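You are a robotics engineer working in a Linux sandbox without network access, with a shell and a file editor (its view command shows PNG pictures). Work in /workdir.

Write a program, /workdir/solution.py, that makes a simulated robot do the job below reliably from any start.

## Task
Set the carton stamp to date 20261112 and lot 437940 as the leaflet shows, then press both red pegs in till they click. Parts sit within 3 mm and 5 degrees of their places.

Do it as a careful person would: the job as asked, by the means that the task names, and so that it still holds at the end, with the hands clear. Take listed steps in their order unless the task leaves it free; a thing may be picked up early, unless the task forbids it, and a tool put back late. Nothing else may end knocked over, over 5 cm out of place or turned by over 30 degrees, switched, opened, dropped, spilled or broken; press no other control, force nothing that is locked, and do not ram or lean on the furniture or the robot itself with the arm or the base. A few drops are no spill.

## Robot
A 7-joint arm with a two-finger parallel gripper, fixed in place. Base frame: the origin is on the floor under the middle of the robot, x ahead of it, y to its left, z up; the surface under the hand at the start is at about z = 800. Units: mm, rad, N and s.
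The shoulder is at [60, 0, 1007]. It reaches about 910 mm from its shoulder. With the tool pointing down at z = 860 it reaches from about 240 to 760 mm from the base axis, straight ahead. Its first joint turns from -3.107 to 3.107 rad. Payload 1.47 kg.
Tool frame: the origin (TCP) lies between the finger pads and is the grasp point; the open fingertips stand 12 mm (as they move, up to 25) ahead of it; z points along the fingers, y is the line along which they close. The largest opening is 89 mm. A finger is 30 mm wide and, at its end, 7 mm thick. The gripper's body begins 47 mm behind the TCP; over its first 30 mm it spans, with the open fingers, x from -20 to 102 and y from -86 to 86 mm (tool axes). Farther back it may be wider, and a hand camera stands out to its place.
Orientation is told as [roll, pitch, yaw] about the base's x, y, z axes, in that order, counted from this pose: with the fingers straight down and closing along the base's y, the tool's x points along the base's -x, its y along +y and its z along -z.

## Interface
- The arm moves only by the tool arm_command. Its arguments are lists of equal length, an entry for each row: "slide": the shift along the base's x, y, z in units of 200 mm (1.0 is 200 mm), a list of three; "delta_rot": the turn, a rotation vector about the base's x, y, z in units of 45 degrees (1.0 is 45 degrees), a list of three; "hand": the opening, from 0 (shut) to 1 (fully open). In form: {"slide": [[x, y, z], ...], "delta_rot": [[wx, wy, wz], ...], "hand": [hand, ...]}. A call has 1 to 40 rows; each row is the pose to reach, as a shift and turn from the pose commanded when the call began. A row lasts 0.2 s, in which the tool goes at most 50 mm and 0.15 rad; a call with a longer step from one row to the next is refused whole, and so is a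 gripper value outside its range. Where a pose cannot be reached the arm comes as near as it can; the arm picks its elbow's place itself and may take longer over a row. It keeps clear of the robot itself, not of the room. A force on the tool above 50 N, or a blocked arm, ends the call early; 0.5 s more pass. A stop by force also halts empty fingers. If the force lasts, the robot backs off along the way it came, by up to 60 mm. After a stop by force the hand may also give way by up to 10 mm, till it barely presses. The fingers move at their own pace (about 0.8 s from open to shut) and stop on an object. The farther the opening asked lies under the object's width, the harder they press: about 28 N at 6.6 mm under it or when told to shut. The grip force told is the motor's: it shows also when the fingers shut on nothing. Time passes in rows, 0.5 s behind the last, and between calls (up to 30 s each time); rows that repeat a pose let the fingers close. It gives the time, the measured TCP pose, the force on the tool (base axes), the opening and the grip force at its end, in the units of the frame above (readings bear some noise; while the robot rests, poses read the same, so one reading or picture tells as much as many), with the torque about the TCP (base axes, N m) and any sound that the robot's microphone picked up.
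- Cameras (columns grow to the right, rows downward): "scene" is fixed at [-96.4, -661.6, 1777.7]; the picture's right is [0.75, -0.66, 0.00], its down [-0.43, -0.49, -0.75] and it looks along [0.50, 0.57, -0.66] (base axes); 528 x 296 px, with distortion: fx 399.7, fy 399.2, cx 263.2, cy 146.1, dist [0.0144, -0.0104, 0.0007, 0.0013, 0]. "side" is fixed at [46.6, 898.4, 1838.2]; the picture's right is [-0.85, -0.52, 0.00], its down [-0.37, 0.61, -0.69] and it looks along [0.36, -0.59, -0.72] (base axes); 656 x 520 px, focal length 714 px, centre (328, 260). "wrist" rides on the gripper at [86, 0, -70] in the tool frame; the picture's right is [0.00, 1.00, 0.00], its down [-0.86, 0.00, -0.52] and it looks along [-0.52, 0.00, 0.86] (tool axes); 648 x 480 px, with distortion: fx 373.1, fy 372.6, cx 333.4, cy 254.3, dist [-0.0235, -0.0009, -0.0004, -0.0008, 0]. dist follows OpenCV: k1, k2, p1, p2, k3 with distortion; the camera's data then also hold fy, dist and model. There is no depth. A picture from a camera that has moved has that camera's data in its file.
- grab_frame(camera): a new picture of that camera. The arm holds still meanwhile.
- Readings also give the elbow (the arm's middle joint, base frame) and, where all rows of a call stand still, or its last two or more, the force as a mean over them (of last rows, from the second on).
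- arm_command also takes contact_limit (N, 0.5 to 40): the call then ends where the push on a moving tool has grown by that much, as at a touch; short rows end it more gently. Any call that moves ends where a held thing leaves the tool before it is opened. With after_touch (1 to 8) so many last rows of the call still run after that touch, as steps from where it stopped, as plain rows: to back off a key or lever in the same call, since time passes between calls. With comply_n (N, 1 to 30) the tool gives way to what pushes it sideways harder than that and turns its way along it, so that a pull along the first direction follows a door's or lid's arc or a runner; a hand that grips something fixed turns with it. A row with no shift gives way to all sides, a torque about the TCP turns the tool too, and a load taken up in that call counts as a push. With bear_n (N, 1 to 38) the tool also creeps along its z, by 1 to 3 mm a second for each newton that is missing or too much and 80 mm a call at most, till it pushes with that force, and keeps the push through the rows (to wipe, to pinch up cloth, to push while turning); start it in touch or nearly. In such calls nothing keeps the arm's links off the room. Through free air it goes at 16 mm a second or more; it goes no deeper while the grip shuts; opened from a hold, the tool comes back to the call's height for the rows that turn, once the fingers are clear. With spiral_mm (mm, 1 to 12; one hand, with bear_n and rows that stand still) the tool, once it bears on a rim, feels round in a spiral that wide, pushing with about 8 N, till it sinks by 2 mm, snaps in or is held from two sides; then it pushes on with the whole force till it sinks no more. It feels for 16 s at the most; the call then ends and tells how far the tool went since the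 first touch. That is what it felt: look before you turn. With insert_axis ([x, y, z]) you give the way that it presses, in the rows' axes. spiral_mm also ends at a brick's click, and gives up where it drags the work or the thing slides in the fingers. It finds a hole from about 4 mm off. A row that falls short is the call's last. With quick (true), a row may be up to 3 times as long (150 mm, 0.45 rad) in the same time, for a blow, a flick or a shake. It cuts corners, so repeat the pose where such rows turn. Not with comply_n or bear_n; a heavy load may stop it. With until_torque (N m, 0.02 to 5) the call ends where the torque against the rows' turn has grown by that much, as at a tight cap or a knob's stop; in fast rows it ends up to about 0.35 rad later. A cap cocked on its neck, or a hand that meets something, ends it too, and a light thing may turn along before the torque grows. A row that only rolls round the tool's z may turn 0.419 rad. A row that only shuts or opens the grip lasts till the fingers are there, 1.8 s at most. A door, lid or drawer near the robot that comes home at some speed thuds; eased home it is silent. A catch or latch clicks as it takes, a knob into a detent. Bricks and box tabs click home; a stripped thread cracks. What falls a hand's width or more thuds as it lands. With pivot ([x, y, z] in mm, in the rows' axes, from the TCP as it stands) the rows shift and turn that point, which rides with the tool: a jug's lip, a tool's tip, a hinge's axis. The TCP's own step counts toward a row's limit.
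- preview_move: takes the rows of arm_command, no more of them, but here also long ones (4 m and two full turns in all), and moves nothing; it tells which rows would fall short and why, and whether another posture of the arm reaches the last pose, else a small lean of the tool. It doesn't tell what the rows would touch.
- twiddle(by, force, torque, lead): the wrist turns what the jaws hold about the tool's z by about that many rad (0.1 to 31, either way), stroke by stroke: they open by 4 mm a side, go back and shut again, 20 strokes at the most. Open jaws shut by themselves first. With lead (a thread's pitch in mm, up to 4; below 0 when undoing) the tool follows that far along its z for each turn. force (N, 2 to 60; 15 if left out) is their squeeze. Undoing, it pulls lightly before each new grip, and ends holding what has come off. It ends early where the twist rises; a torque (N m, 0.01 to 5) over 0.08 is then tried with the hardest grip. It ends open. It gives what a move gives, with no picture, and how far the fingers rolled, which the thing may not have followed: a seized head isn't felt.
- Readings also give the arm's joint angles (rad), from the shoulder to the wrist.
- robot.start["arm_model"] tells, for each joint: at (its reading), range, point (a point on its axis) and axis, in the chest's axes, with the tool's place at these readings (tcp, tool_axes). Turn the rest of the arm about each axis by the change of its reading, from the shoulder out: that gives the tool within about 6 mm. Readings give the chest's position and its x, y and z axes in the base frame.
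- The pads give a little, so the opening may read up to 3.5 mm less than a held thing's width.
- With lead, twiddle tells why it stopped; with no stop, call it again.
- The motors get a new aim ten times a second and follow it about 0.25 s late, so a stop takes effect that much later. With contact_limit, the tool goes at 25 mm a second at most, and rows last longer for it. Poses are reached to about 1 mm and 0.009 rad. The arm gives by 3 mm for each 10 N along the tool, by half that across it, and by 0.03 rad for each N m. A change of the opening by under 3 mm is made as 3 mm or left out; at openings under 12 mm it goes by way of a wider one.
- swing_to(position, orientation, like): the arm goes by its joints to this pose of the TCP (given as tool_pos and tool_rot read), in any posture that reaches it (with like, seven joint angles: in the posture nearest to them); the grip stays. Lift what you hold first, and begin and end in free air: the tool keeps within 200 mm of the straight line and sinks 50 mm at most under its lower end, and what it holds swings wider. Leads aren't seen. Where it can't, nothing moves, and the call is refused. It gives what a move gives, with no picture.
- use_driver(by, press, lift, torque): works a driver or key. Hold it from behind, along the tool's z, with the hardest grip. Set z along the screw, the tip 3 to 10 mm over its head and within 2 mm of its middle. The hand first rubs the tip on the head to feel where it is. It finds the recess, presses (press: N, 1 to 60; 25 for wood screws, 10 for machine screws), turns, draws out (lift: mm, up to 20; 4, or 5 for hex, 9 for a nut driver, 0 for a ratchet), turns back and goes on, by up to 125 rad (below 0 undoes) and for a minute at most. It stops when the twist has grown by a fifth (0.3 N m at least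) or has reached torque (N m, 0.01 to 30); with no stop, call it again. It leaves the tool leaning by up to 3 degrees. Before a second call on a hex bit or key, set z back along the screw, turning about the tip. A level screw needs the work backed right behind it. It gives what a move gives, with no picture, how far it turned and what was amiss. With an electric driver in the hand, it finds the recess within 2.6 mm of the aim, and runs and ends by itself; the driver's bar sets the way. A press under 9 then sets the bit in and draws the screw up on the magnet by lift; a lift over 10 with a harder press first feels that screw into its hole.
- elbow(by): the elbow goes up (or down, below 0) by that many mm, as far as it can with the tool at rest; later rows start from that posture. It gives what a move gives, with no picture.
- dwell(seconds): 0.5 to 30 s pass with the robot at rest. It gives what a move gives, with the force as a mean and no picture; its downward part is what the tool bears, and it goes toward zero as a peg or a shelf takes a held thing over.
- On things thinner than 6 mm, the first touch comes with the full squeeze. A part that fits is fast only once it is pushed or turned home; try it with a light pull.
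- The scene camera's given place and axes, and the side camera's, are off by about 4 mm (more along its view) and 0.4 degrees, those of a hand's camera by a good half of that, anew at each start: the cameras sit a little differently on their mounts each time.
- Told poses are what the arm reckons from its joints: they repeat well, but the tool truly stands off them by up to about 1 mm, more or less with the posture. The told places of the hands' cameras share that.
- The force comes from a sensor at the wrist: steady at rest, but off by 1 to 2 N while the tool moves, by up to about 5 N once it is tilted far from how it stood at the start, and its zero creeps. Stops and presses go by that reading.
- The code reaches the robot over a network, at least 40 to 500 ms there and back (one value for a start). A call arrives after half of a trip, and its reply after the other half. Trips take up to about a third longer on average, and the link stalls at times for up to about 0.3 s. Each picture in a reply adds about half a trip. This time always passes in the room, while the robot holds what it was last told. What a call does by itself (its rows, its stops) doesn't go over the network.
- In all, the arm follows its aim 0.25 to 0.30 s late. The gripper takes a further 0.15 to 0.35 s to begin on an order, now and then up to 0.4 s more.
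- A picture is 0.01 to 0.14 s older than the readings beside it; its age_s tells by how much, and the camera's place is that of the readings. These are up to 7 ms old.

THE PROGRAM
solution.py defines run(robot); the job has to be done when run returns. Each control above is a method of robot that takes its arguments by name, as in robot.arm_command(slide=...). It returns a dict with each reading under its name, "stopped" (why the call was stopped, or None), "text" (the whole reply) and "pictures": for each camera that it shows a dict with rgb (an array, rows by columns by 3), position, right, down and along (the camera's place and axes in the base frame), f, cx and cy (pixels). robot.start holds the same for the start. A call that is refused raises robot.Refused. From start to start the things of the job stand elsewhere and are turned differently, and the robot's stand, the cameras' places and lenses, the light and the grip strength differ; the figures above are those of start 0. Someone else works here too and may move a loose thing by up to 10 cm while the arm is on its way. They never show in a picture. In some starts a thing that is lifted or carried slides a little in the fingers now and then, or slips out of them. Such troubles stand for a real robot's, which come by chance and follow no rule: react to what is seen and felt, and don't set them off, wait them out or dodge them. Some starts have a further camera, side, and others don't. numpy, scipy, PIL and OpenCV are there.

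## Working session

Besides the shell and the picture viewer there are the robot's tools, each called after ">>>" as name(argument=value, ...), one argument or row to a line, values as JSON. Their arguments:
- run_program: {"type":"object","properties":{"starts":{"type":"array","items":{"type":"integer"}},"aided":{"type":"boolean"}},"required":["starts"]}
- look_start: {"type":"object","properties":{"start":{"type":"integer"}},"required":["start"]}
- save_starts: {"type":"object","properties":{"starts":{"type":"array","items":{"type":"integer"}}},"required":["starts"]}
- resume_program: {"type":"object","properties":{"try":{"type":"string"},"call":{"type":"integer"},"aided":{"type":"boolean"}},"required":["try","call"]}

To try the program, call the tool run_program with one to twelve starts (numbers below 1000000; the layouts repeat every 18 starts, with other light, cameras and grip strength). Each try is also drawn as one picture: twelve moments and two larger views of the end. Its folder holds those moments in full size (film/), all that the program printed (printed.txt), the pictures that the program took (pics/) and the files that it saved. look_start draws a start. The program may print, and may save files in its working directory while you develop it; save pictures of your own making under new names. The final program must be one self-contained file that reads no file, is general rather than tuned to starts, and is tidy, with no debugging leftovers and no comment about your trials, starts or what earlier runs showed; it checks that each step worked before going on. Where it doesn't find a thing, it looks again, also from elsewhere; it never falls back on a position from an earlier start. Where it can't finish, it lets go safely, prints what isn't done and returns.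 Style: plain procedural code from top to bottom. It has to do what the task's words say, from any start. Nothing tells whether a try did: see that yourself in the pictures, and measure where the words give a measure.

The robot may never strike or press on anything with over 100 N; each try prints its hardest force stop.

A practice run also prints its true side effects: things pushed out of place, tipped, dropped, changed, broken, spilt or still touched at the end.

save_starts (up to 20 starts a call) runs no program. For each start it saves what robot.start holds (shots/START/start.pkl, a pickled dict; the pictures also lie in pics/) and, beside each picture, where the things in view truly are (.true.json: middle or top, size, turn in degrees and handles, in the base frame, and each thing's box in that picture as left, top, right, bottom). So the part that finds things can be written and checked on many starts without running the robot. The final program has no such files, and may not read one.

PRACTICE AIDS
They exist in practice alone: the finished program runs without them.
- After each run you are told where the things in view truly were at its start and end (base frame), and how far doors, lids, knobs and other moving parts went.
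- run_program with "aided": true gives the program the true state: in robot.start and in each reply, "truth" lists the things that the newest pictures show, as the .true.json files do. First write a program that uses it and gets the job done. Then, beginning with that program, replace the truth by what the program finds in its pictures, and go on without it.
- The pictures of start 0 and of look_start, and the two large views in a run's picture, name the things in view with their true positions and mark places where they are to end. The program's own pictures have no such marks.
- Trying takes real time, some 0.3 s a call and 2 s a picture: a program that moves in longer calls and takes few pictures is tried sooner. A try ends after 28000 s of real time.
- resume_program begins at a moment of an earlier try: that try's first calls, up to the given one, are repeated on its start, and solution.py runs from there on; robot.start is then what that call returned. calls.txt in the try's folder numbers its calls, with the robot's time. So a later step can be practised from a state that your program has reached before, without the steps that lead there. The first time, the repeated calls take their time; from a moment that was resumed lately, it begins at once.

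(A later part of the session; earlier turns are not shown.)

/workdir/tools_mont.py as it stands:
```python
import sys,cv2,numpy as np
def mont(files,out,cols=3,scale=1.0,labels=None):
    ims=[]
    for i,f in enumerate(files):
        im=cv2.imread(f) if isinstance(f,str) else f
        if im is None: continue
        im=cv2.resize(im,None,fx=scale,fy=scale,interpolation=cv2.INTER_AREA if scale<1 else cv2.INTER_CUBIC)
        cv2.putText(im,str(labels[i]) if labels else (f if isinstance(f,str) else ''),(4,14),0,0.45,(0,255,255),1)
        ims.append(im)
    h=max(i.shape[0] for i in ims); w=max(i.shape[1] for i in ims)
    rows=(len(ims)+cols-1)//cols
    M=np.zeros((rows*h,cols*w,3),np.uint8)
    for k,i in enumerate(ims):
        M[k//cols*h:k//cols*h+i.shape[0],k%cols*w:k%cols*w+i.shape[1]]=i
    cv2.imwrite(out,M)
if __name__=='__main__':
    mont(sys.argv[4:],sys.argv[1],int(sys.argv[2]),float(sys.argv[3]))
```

View /workdir/view/a.png

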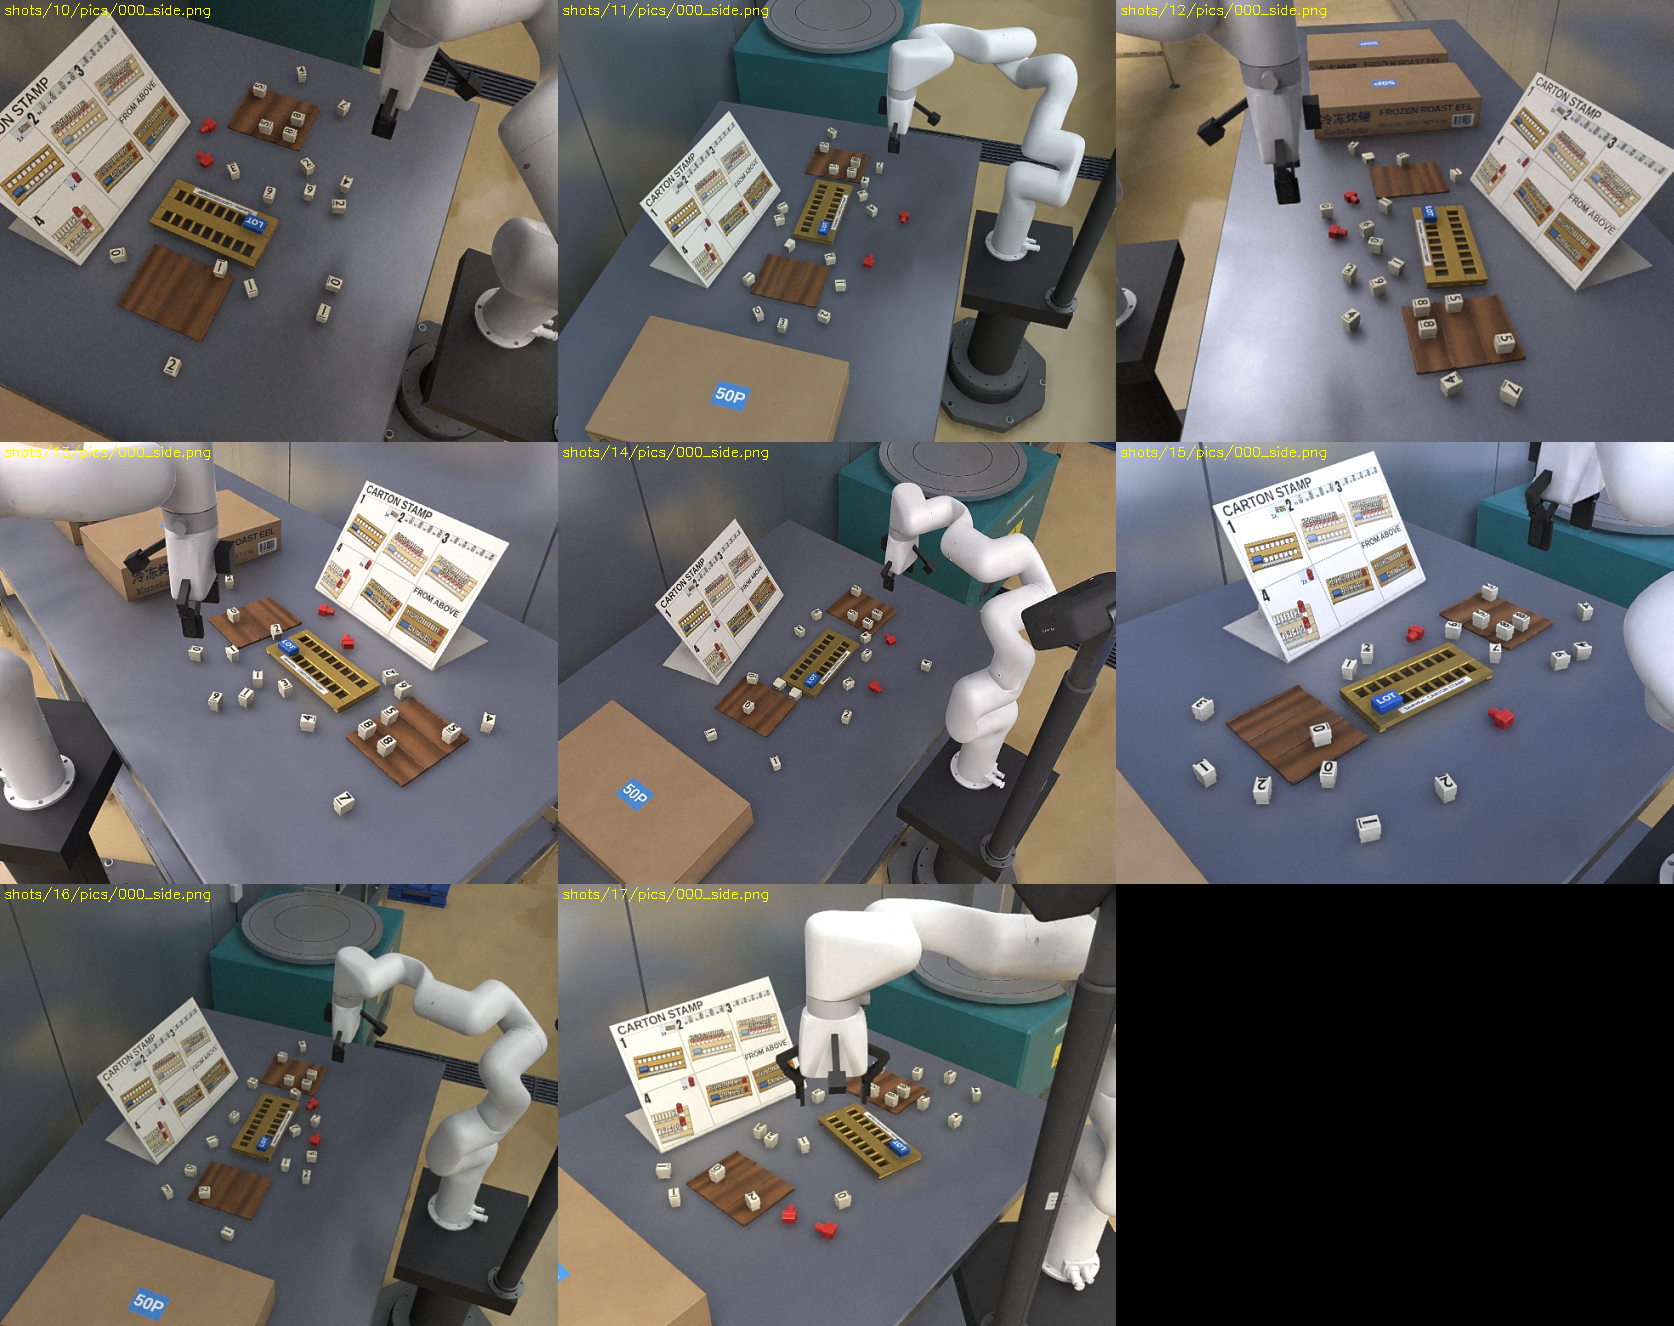

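```bash
cd /workdir; cat > lib0.py <<'E'
import numpy as np, cv2, pickle
from scipy.spatial.transform import Rotation as Rot
R0=np.diag([-1.,1,-1])
def rot_of(rpy): return Rot.from_euler('xyz',rpy).as_matrix()@R0
def rpy_of(R): return Rot.from_matrix(R@R0).as_euler('xyz')
def RZ(a): return Rot.from_rotvec([0,0,a]).as_matrix()
def RY(a): return Rot.from_rotvec([0,a,0]).as_matrix()
class A: pass
S=A()
def init(robot):
    S.r=robot; S.p=np.array(robot.start['tool_pos'],float); S.R=rot_of(robot.start['tool_rot']); S.h=1.0; S.last=robot.start
def move(p,R=None,h=None,step=40,hold=1,**k):
    p=np.array(p,float); R=S.R if R is None else R; h=S.h if h is None else h
    d=p-S.p; w=Rot.from_matrix(R@S.R.T).as_rotvec()
    n=int(max(1,np.ceil(np.linalg.norm(d)/step),np.ceil(np.linalg.norm(w)/0.13)))
    fr=[(i+1)/n for i in range(n)]+[1]*hold
    o=S.r.arm_command(slide=[list(d*f/200) for f in fr],delta_rot=[list(w*f/(np.pi/4)) for f in fr],hand=[h]*len(fr),**k)
    S.p=p;S.R=R;S.h=h;S.last=o
    if o['stopped']:
        print('STOP',o['text']); S.p=np.array(o['tool_pos']); S.R=rot_of(o['tool_rot'])
    return o
CAM=np.array([86,0,-70.]); ALONG=np.array([-0.5185,0,0.8551])
def look(target,dist,az,tilt):
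    "camera looks at target, from dist, heading az, tilt from straight down"
    R=RZ(az)@RY(0.545-tilt)@R0
    c=np.array(target)-dist*(R@ALONG)
    return move(c-R@CAM,R)
E
cat lib0.py > solution.py; cat >> solution.py <<'E'
def run(robot):
    init(robot)
    o=move([560,130,1100]); print(o['text']); print(o.keys(), list(o['pictures']))
    o=look([860,190,940],330,0,1.0); print(o['text']); o=robot.grab_frame(camera='wrist'); print(o['text'])
    for t in ([890,290,980],[890,190,980],[890,90,980],[840,290,900],[840,190,900],[840,90,900]):
        o=look(t,200,0,0.95); print(o['tool_pos']); robot.grab_frame(camera='wrist')
    move([560,130,1100],R0)
    look([627,40,817],220,0,0.0); robot.grab_frame(camera='wrist')
    look([627,-40,817],170,0,0.3); robot.grab_frame(camera='wrist')
    look([627,120,817],170,0,0.3); robot.grab_frame(camera='wrist')
    look([627,-40,817],190,0,0.8); robot.grab_frame(camera='wrist')
    look([470,316,810],150,0,0.3); robot.grab_frame(camera='wrist')
    look([470,316,810],170,0.8,0.8); robot.grab_frame(camera='wrist')
    look([470,316,810],170,-0.8,0.8); robot.grab_frame(camera='wrist')
    look([390,100,815],170,0,0.8); robot.grab_frame(camera='wrist')
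    look([426,27,815],170,0,0.8); robot.grab_frame(camera='wrist')
    o=move([450,100,1100],R0); print(o['text'])
E
```

```text
(no output)
```

>>> run_program(
  starts=[0],
  aided=true,
)

```text
start 0: the program ran to its end; ended at 54 s after 35 calls; force stops 0; side effects: none; picture: runs/002_start0/film.png
truly, at the start (base frame, mm): brass stamp frame middle [627.0, 40.0, 817.0], turned -90.0 degrees; number two type block middle [761.0, 261.0, 815.0], turned 150.0 degrees; number zero type block middle [570.0, 471.0, 815.0], turned -156.0 degrees; number two type block middle [719.0, 455.0, 815.0], turned 165.0 degrees; number six type block middle [487.0, -70.0, 815.0], turned -88.0 degrees; number one type block middle [761.0, 92.0, 815.0], turned 175.0 degrees; number one type block middle [490.0, 149.0, 815.0], turned -5.0 degrees; number one type block middle [719.0, 127.0, 815.0], turned 171.0 degrees; number two type block middle [390.0, 100.0, 815.0], turned 159.0 degrees; number four type block middle [427.0, -76.0, 815.0], turned 10.0 degrees; number three type block middle [426.0, 27.0, 815.0], turned -67.0 degrees; number seven type block middle [455.0, -268.0, 815.0], turned 6.0 degrees; number nine type block middle [500.0, -222.0, 815.0], turned 113.0 degrees; number four type block middle [537.0, -6.0, 815.0], turned -9.0 degrees; number zero type block middle [671.0, 408.0, 815.0], turned 165.0 degrees; red locking peg middle [470.0, 316.0, 810.0], turned -130.0 degrees
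truly, at the end (base frame, mm): brass stamp frame middle [627.0, 40.0, 817.0], turned -90.0 degrees; number two type block middle [761.0, 261.0, 815.0], turned 150.0 degrees; number zero type block middle [570.0, 471.0, 815.0], turned -156.0 degrees; number two type block middle [719.0, 455.0, 815.0], turned 165.0 degrees; number six type block middle [487.0, -70.0, 815.0], turned -88.0 degrees; number one type block middle [761.0, 92.0, 815.0], turned 175.0 degrees; number one type block middle [490.0, 149.0, 815.0], turned -5.0 degrees; number one type block middle [719.0, 127.0, 815.0], turned 171.0 degrees; number two type block middle [390.0, 100.0, 815.0], turned 159.0 degrees; number four type block middle [427.0, -76.0, 815.0], turned 10.0 degrees; number three type block middle [426.0, 27.0, 815.0], turned -67.0 degrees; number seven type block middle [455.0, -268.0, 815.0], turned 6.0 degrees; number nine type block middle [500.0, -222.0, 815.0], turned 113.0 degrees; number four type block middle [537.0, -6.0, 815.0], turned -9.0 degrees; number zero type block middle [671.0, 408.0, 815.0], turned 165.0 degrees; red locking peg middle [470.0, 316.0, 810.0], turned -130.0 degrees
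clock: 2.2
tool_pos: [560.6, 129.1, 1099.4]
tool_rot: [0.0, 0.0, 0.0]
force: [-0.4, 0.3, 0.3]
torque: [-0.06, -0.06, 0.0]
grip_width: 88.8
grasp_force: 0.1
joint angles: [0.496, 0.15, -0.272, 1.485, 0.04, 1.511, -2.918]
elbow: [149.0, 32.2, 1289.1]
joints allow a turn about the tool's z of: [5.934, -0.175]
chest position: [-0.2, -0.0, 1007.1]
chest axes: [[1.0, -0.0001, 0.0], [0.0001, 1.0, 0.0], [0.0, 0.0, 1.0]]
dict_keys(['stopped', 'text', 'clock', 'tool_pos', 'tool_rot', 'force', 'torque', 'grip_width', 'grasp_force', 'joint angles', 'elbow', "joints allow a turn about the tool's z of", 'chest position', 'chest axes', 'truth', 'pictures']) []
clock: 4.1
tool_pos: [689.8, 190.3, 1092.7]
tool_rot: [0.004, -0.452, -0.002]
force: [0.3, -0.1, -0.4]
torque: [0.02, 0.02, 0.0]
grip_width: 88.8
grasp_force: 0.1
joint angles: [0.531, 0.302, -0.237, 1.466, -0.08, 0.953, -2.789]
elbow: [182.9, 58.1, 1272.0]
joints allow a turn about the tool's z of: [6.283, -0.349]
chest position: [-0.2, -0.0, 1007.1]
chest axes: [[1.0, 0.0, 0.0], [0.0, 1.0, 0.0], [0.0, 0.0, 1.0]]
taken
[775.7, 249.2, 1075.2]
[775.5, 148.7, 1076.1]
[775.5, 49.3, 1075.8]
[725.7, 248.6, 996.3]
[725.5, 149.7, 996.3]
[725.7, 49.1, 996.2]
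clock: 53.9
tool_pos: [391.7, 59.6, 1110.5]
tool_rot: [0.002, -0.019, -0.002]
force: [0.0, 0.0, -0.2]
torque: [0.0, 0.0, 0.0]
grip_width: 88.8
grasp_force: 0.1
joint angles: [-1.709, 0.824, 2.388, 2.047, -0.548, 1.721, -2.375]
elbow: [69.9, -192.0, 1234.2]
joints allow a turn about the tool's z of: [5.934, -1.396]
chest position: [-0.2, -0.0, 1007.1]
chest axes: [[1.0, 0.0, 0.0], [0.0, 1.0, 0.0], [0.0, 0.0, 1.0]]
```

```bash
cd /workdir; ls runs/002_start0 runs/002_start0/pics; cat runs/002_start0/calls.txt | cut -c1-200; python3 tools_mont.py view/a.png 3 1 $(ls runs/002_start0/pics/*wrist.png | sed -n 2,7p)
```

```text
runs/002_start0:
calls.txt
film
film.png
pics
printed.txt
solution.py

runs/002_start0/pics:
000_scene.json
000_scene.png
000_side.json
000_side.png
000_wrist.json
000_wrist.png
003_wrist.json
003_wrist.png
006_wrist.json
006_wrist.png
008_wrist.json
008_wrist.png
010_wrist.json
010_wrist.png
013_wrist.json
013_wrist.png
016_wrist.json
016_wrist.png
018_wrist.json
018_wrist.png
022_wrist.json
022_wrist.png
024_wrist.json
024_wrist.png
027_wrist.json
027_wrist.png
030_wrist.json
030_wrist.png
032_wrist.json
032_wrist.png
035_wrist.json
035_wrist.png
037_wrist.json
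037_wrist.png
040_wrist.json
040_wrist.png
042_wrist.json
042_wrist.png
1 2.2 s arm_command
2 4.1 s arm_command
3 4.5 s grab_frame
4 6.7 s arm_command
5 7.0 s grab_frame
6 9.0 s arm_command
7 9.4 s grab_frame
8 11.5 s arm_command
9 11.9 s grab_frame
10 15.2 s arm_command
11 15.6 s grab_frame
12 18.3 s arm_command
13 18.7 s grab_frame
14 20.6 s arm_command
15 21.0 s grab_frame
16 23.7 s arm_command
17 26.2 s arm_command
18 26.6 s grab_frame
19 28.5 s arm_command
20 28.9 s grab_frame
21 31.2 s arm_command
22 31.6 s grab_frame
23 34.0 s arm_command
24 34.4 s grab_frame
25 37.8 s arm_command
26 38.2 s grab_frame
27 41.1 s arm_command
28 41.5 s grab_frame
29 45.4 s arm_command
30 45.8 s grab_frame
31 48.5 s arm_command
32 48.9 s grab_frame
33 50.8 s arm_command
34 51.2 s grab_frame
35 53.9 s arm_command
```

View /workdir/view/a.png

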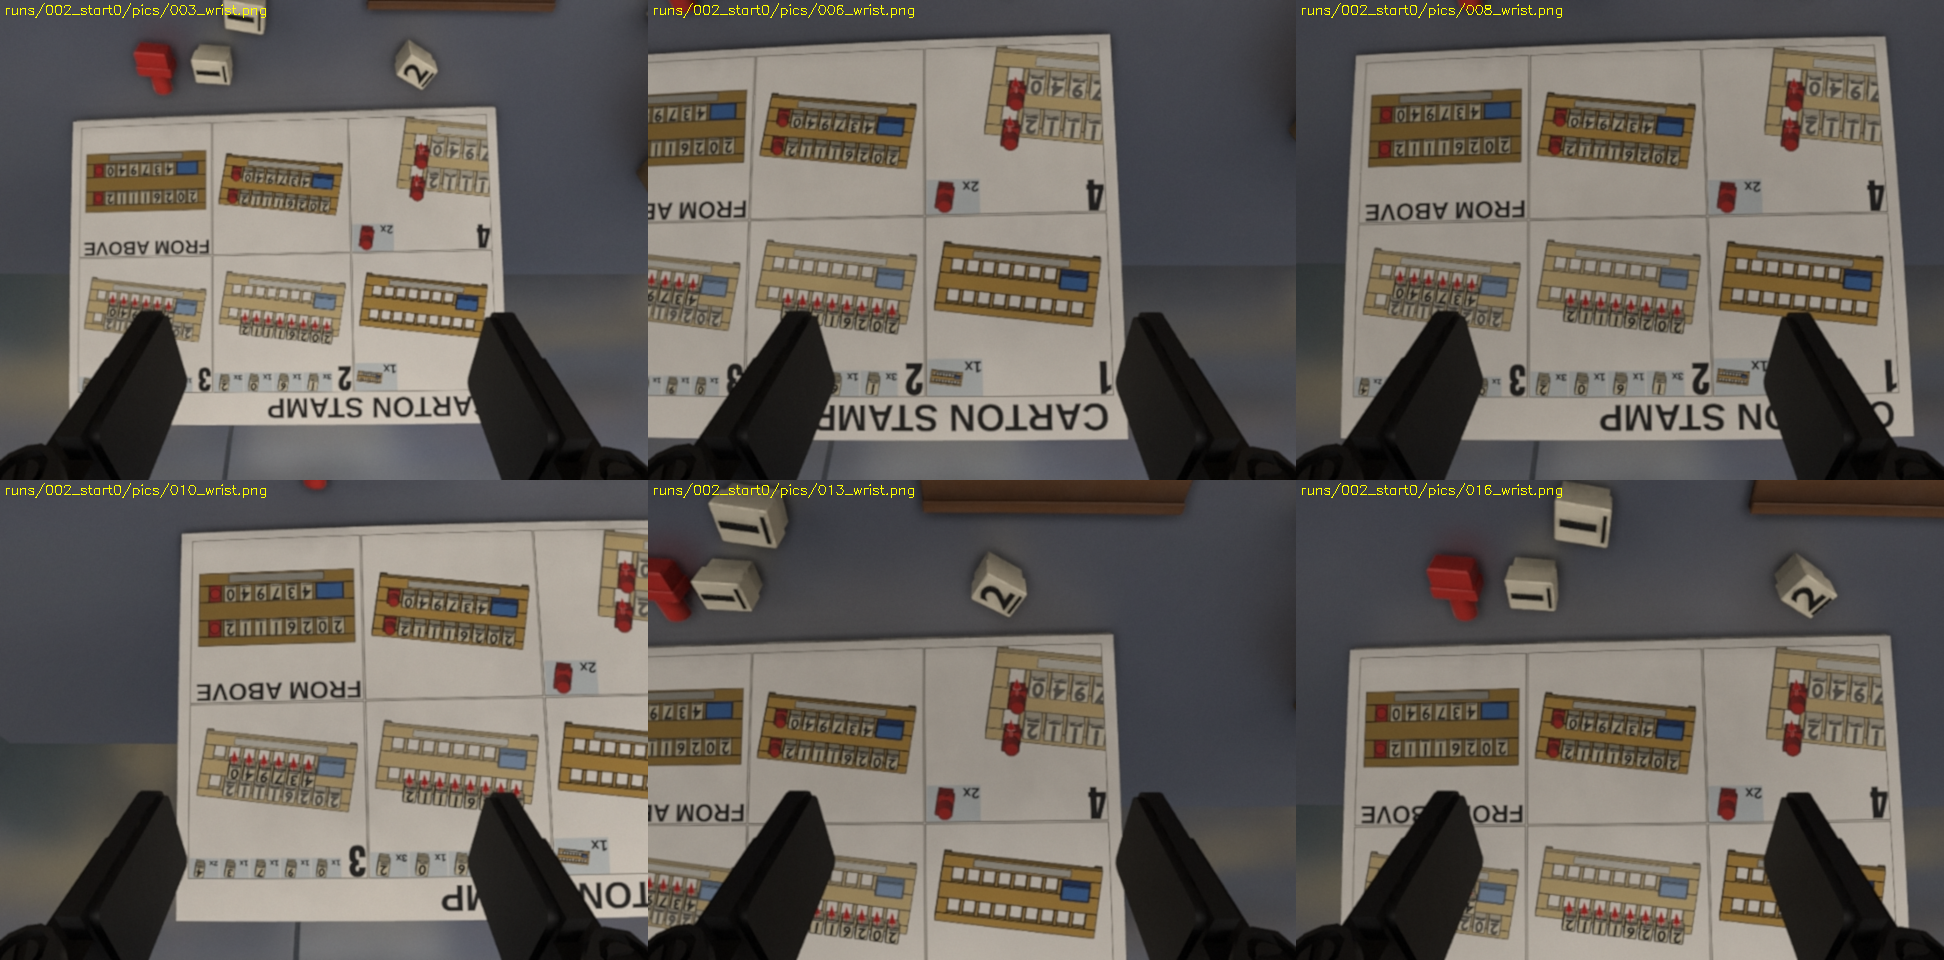

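```bash
cd /workdir; python3 - <<'E'
import cv2,numpy as np
P='runs/002_start0/pics/'
a=cv2.imread(P+'008_wrist.png')[30:230,60:600][::-1,::-1]
b=cv2.imread(P+'010_wrist.png')[230:400,180:648][::-1,::-1]
a=cv2.resize(a,None,fx=3,fy=3,interpolation=cv2.INTER_CUBIC);b=cv2.resize(b,(a.shape[1],int(170*a.shape[1]/468)),interpolation=cv2.INTER_CUBIC)
cv2.imwrite('view/a.png',cv2.convertScaleAbs(np.vstack([b,a]),alpha=1.4))
E
python3 tools_mont.py view/b.png 3 1 $(ls runs/002_start0/pics/*wrist.png | sed -n 9,17p)
```

```text
(no output)
```

View /workdir/view/a.png

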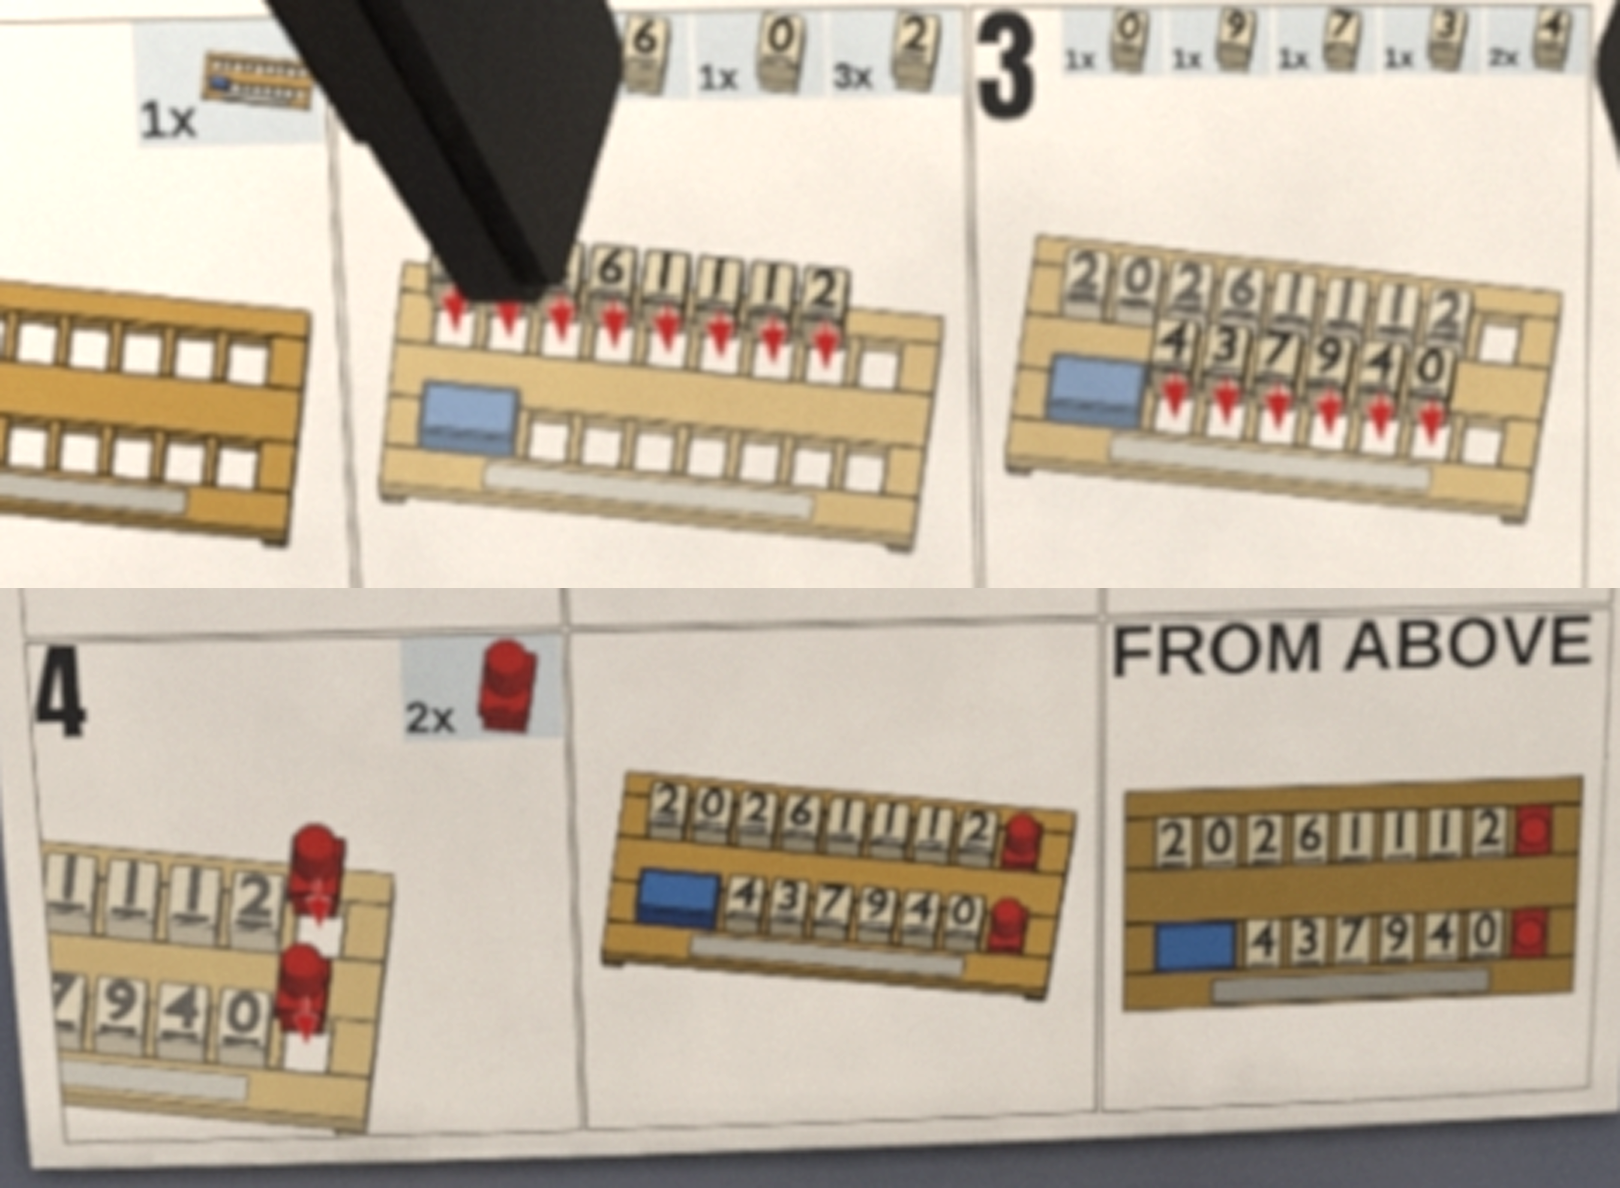

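View /workdir/view/b.png

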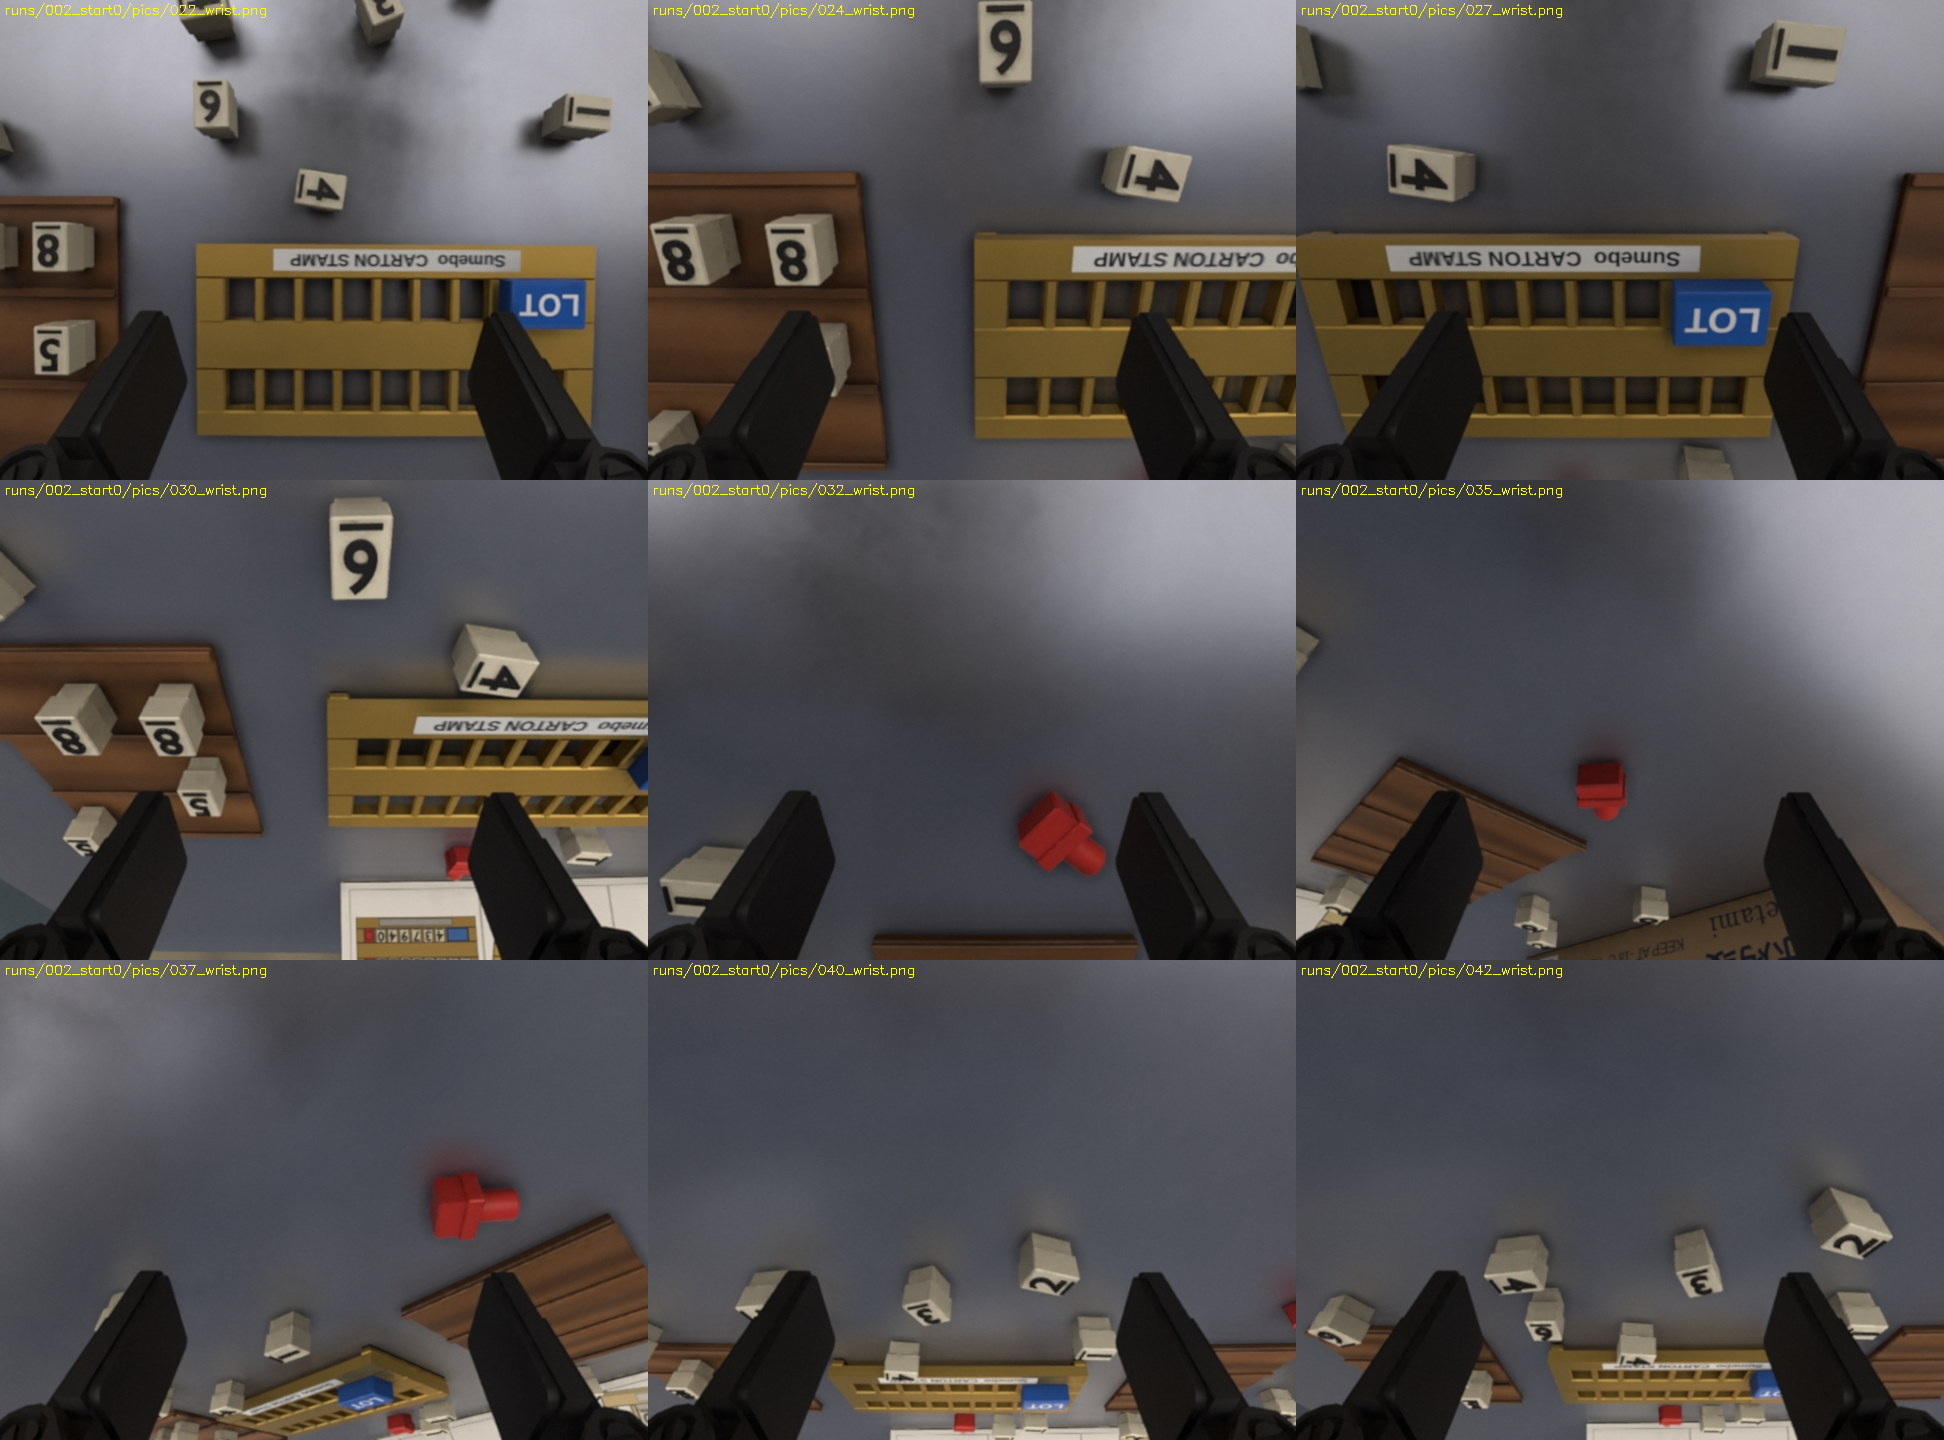

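```bash
cd /workdir; cat > dv.py <<'E'
import json,cv2,numpy as np,glob,pickle
from scipy.spatial.transform import Rotation as Rot
def load(f):
    c=json.load(open(f[:-4]+'.json')); c={k:(np.array(v,float) if isinstance(v,list) else v) for k,v in c.items()}
    c['rgb']=cv2.imread(f)[:,:,::-1].copy(); return c
def proj(c,P):
    P=np.asarray(P,float); d=P-c['position']; z=d@c['along']; x=d@c['right']/z; y=d@c['down']/z
    k=c.get('dist',np.zeros(5)); r=x*x+y*y; s=1+k[0]*r+k[1]*r*r+k[4]*r**3
    u=x*s+2*k[2]*x*y+k[3]*(r+2*x*x); v=y*s+k[2]*(r+2*y*y)+2*k[3]*x*y
    return np.stack([u*c['f']+c['cx'],v*c.get('fy',c['f'])+c['cy']],-1)
def rect(c,o,ex,ey,w,h,s):
    a,b=np.meshgrid((np.arange(int(w*s))+.5)/s-w/2,(np.arange(int(h*s))+.5)/s-h/2)
    uv=proj(c,np.array(o)+a[...,None]*np.array(ex)+b[...,None]*np.array(ey)).astype(np.float32)
    return cv2.remap(c['rgb'],uv[...,0],uv[...,1],cv2.INTER_CUBIC)
def grid(im,w,h,s,st=10):
    im=im.copy()
    for x in range(-int(w/2//st)*st,int(w/2)+1,st):
        X=int((x+w/2)*s); cv2.line(im,(X,0),(X,8),(0,255,0),1); cv2.putText(im,str(x),(X-8,20),0,0.35,(0,255,0),1)
    for y in range(-int(h/2//st)*st,int(h/2)+1,st):
        Y=int((y+h/2)*s); cv2.line(im,(0,Y),(8,Y),(0,255,0),1); cv2.putText(im,str(y),(10,Y+4),0,0.35,(0,255,0),1)
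    return im
def save(f,im): cv2.imwrite(f,np.ascontiguousarray(im[:,:,::-1]))
E
python3 - <<'E'
from dv import *
P='runs/002_start0/pics/'
o=[]
for n in ('022','024'):
    c=load(P+n+'_wrist.png'); print(c['position'],c['along'])
    o.append(grid(cv2.convertScaleAbs(rect(c,[627,40,818],[0,-1,0],[-1,0,0],270,130,5),alpha=1.6),270,130,5))
save('view/a.png',np.vstack(o))
E
```

```text
[5.6770e+02 2.0000e-01 1.0463e+03] [ 1.940e-02  4.000e-04 -9.998e-01]
[517.5 -80.  988.5] [ 0.3096  0.0025 -0.9509]
```

View /workdir/view/a.png

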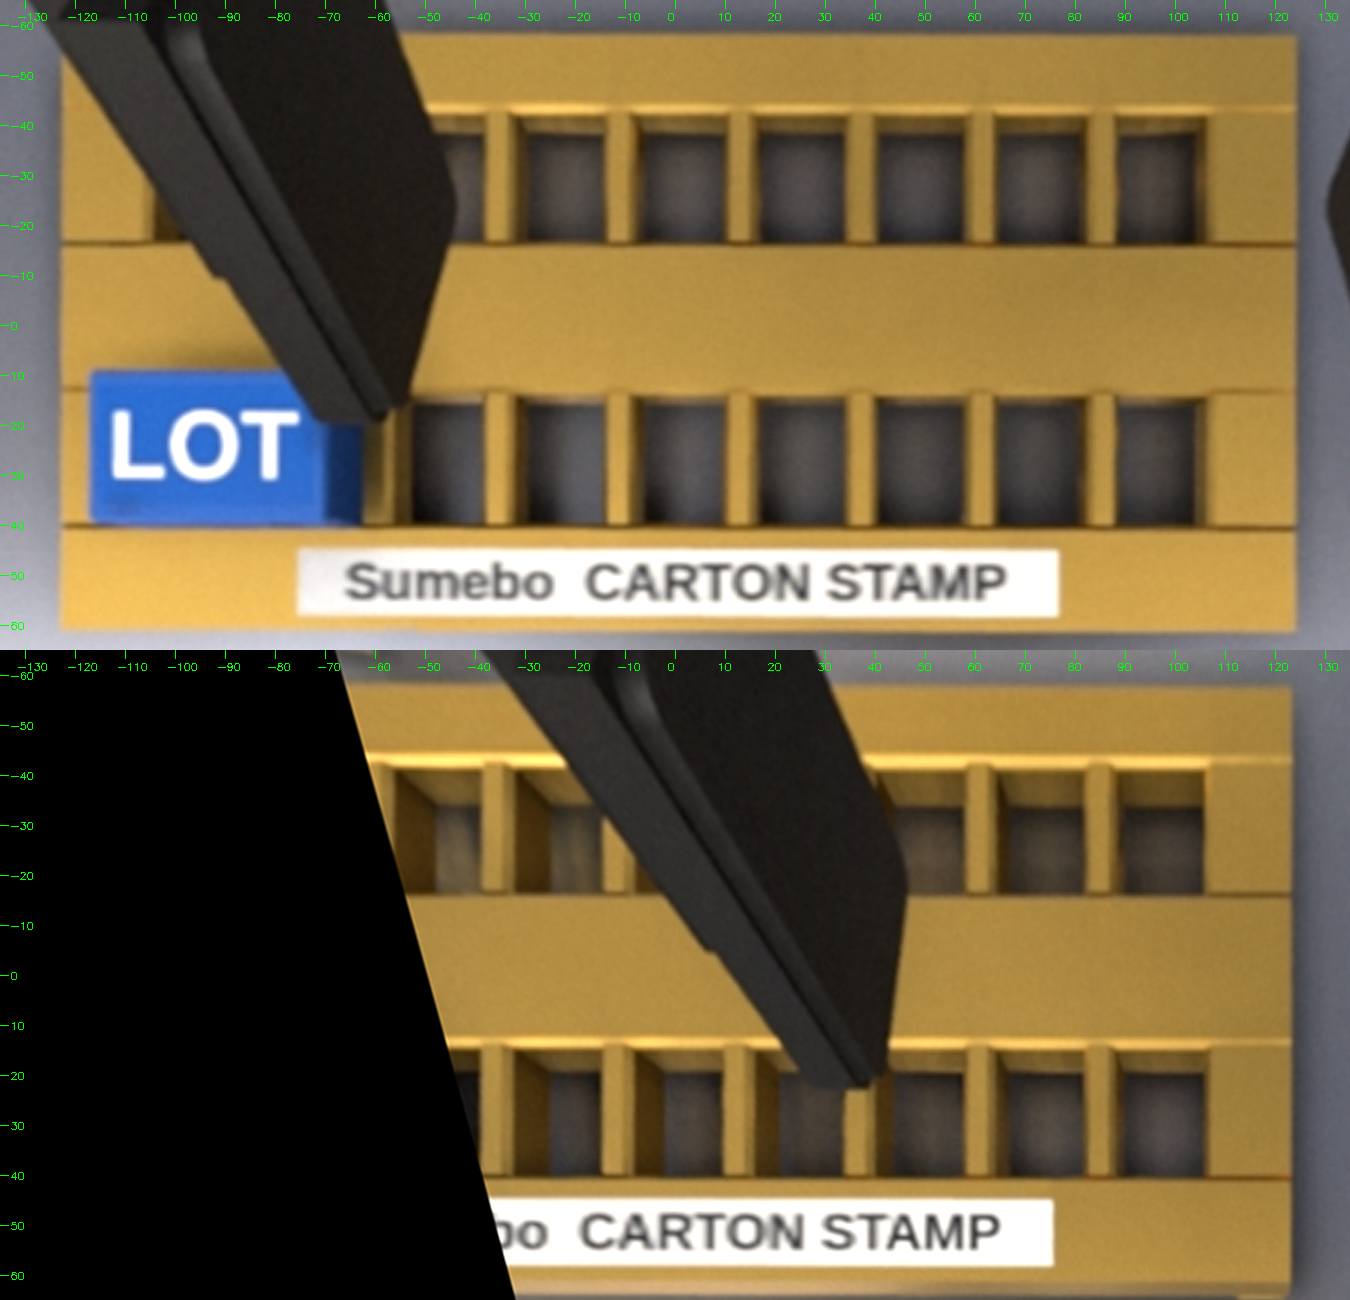

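>>> save_starts(
  starts=[18,19,30,31,36,54,72,90,108,126],
)

```text
shots/18: start.pkl, pics/000_scene.true.json, pics/000_wrist.true.json, pics/000_side.true.json
shots/19: start.pkl, pics/000_scene.true.json, pics/000_wrist.true.json, pics/000_side.true.json
shots/30: start.pkl, pics/000_scene.true.json, pics/000_wrist.true.json, pics/000_side.true.json
shots/31: start.pkl, pics/000_scene.true.json, pics/000_wrist.true.json, pics/000_side.true.json
shots/36: start.pkl, pics/000_scene.true.json, pics/000_wrist.true.json, pics/000_side.true.json
shots/54: start.pkl, pics/000_scene.true.json, pics/000_wrist.true.json, pics/000_side.true.json
shots/72: start.pkl, pics/000_scene.true.json, pics/000_wrist.true.json, pics/000_side.true.json
shots/90: start.pkl, pics/000_scene.true.json, pics/000_wrist.true.json, pics/000_side.true.json
shots/108: start.pkl, pics/000_scene.true.json, pics/000_wrist.true.json, pics/000_side.true.json
shots/126: start.pkl, pics/000_scene.true.json, pics/000_wrist.true.json, pics/000_side.true.json
```

```bash
cd /workdir; python3 - <<'E'
import json,pickle
for s in (0,18,36,54,72,1,19,12,30,13,31):
    st=pickle.load(open(f'shots/{s}/start.pkl','rb'))
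    th=json.load(open(f'shots/{s}/pics/000_scene.true.json'))['things']
    w=st['pictures']['wrist']
    print(s,list(st['pictures']),st['tool_pos'],w['f'],w['cx'],w['cy'],w['position'],w['along'],st['pictures']['scene']['position'],[(t['centre'],t['yaw']) for t in th[:2]])
E
python3 tools_mont.py view/a.png 4 0.7 shots/{0,18,36,54,72,90,108,126}/pics/000_wrist.png
```

```text
0 ['scene', 'wrist', 'side'] [390.9, 248.3, 1118.6] 373.1 333.4 254.3 [ 305.7  249.1 1189.2] [ 0.5185  0.0013 -0.8551] [ -96.4 -661.6 1777.7] [([627.0, 40.0, 817.0], -90.0), ([761.0, 261.0, 815.0], 150.0)]
18 ['scene', 'wrist', 'side'] [482.0, 77.6, 1069.0] 373.1 333.4 254.3 [ 396.8   78.5 1139.5] [ 0.5181  0.0009 -0.8554] [  45.4  947.1 1789.2] [([627.0, 40.0, 817.0], -90.0), ([761.0, 261.0, 815.0], 150.0)]
36 ['scene', 'wrist', 'side'] [388.3, -54.6, 1141.7] 373.1 333.4 254.3 [ 303.   -53.4 1212.5] [ 0.5161 -0.001  -0.8565] [ 370.4 -606.9 1526.2] [([627.0, 40.0, 817.0], -90.0), ([761.0, 261.0, 815.0], 150.0)]
54 ['scene', 'wrist', 'side'] [395.4, 91.5, 1110.7] 373.1 333.4 254.3 [ 310.6   92.4 1181.6] [ 0.5174  0.0017 -0.8557] [ 364.8  827.1 1503.5] [([627.0, 40.0, 817.0], -90.0), ([761.0, 261.0, 815.0], 150.0)]
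72 ['scene', 'wrist', 'side'] [319.1, 404.5, 1116.8] 373.1 333.4 254.3 [ 233.9  405.5 1187.3] [ 5.162e-01  7.000e-04 -8.565e-01] [ 217.1 -483.6 1609.7] [([627.0, 40.0, 817.0], -90.0), ([761.0, 261.0, 815.0], 150.0)]
1 ['scene', 'wrist', 'side'] [392.0, 363.3, 1101.8] 373.1 333.4 254.3 [ 306.7  364.  1172.5] [ 0.5175  0.0014 -0.8557] [ 204.7 -924.1 1706.7] [([673.0, 10.0, 817.0], 86.0), ([544.0, 118.0, 815.0], -2.0)]
19 ['scene', 'wrist', 'side'] [378.6, 85.4, 1148.6] 373.1 333.4 254.3 [ 293.4   86.1 1219.2] [ 5.171e-01 -5.000e-04 -8.559e-01] [ 376.9 -550.7 1645.2] [([673.0, 10.0, 817.0], 86.0), ([544.0, 119.0, 815.0], -2.0)]
12 ['scene', 'wrist', 'side'] [471.8, -113.7, 1088.4] 373.1 333.4 254.3 [ 386.9 -112.7 1159.2] [ 0.5168  0.0012 -0.856 ] [  20.1  936.8 1648.4] [([763.0, 21.0, 817.0], -94.0), ([552.0, -46.0, 815.0], -32.0)]
30 ['scene', 'wrist', 'side'] [468.0, 257.2, 1147.3] 373.1 333.4 254.3 [ 382.8  258.2 1217.8] [ 0.5159 -0.001  -0.8567] [  374.1 -1035.4  1592.7] [([763.0, 21.0, 817.0], -94.0), ([552.0, -46.0, 815.0], -32.0)]
13 ['scene', 'wrist', 'side'] [373.0, 118.8, 1077.4] 373.1 333.4 254.3 [ 287.9  119.7 1147.9] [ 0.5164 -0.0011 -0.8564] [-256.8  695.6 1525. ] [([556.0, 330.0, 817.0], -45.0), ([705.0, 314.0, 815.0], 115.0)]
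31 ['scene', 'wrist', 'side'] [370.7, 125.7, 1113.2] 373.1 333.4 254.3 [ 285.6  126.8 1183.8] [ 0.5182 -0.0028 -0.8553] [-346.   362.9 1568.5] [([556.0, 330.0, 817.0], -45.0), ([705.0, 314.0, 815.0], 115.0)]
```

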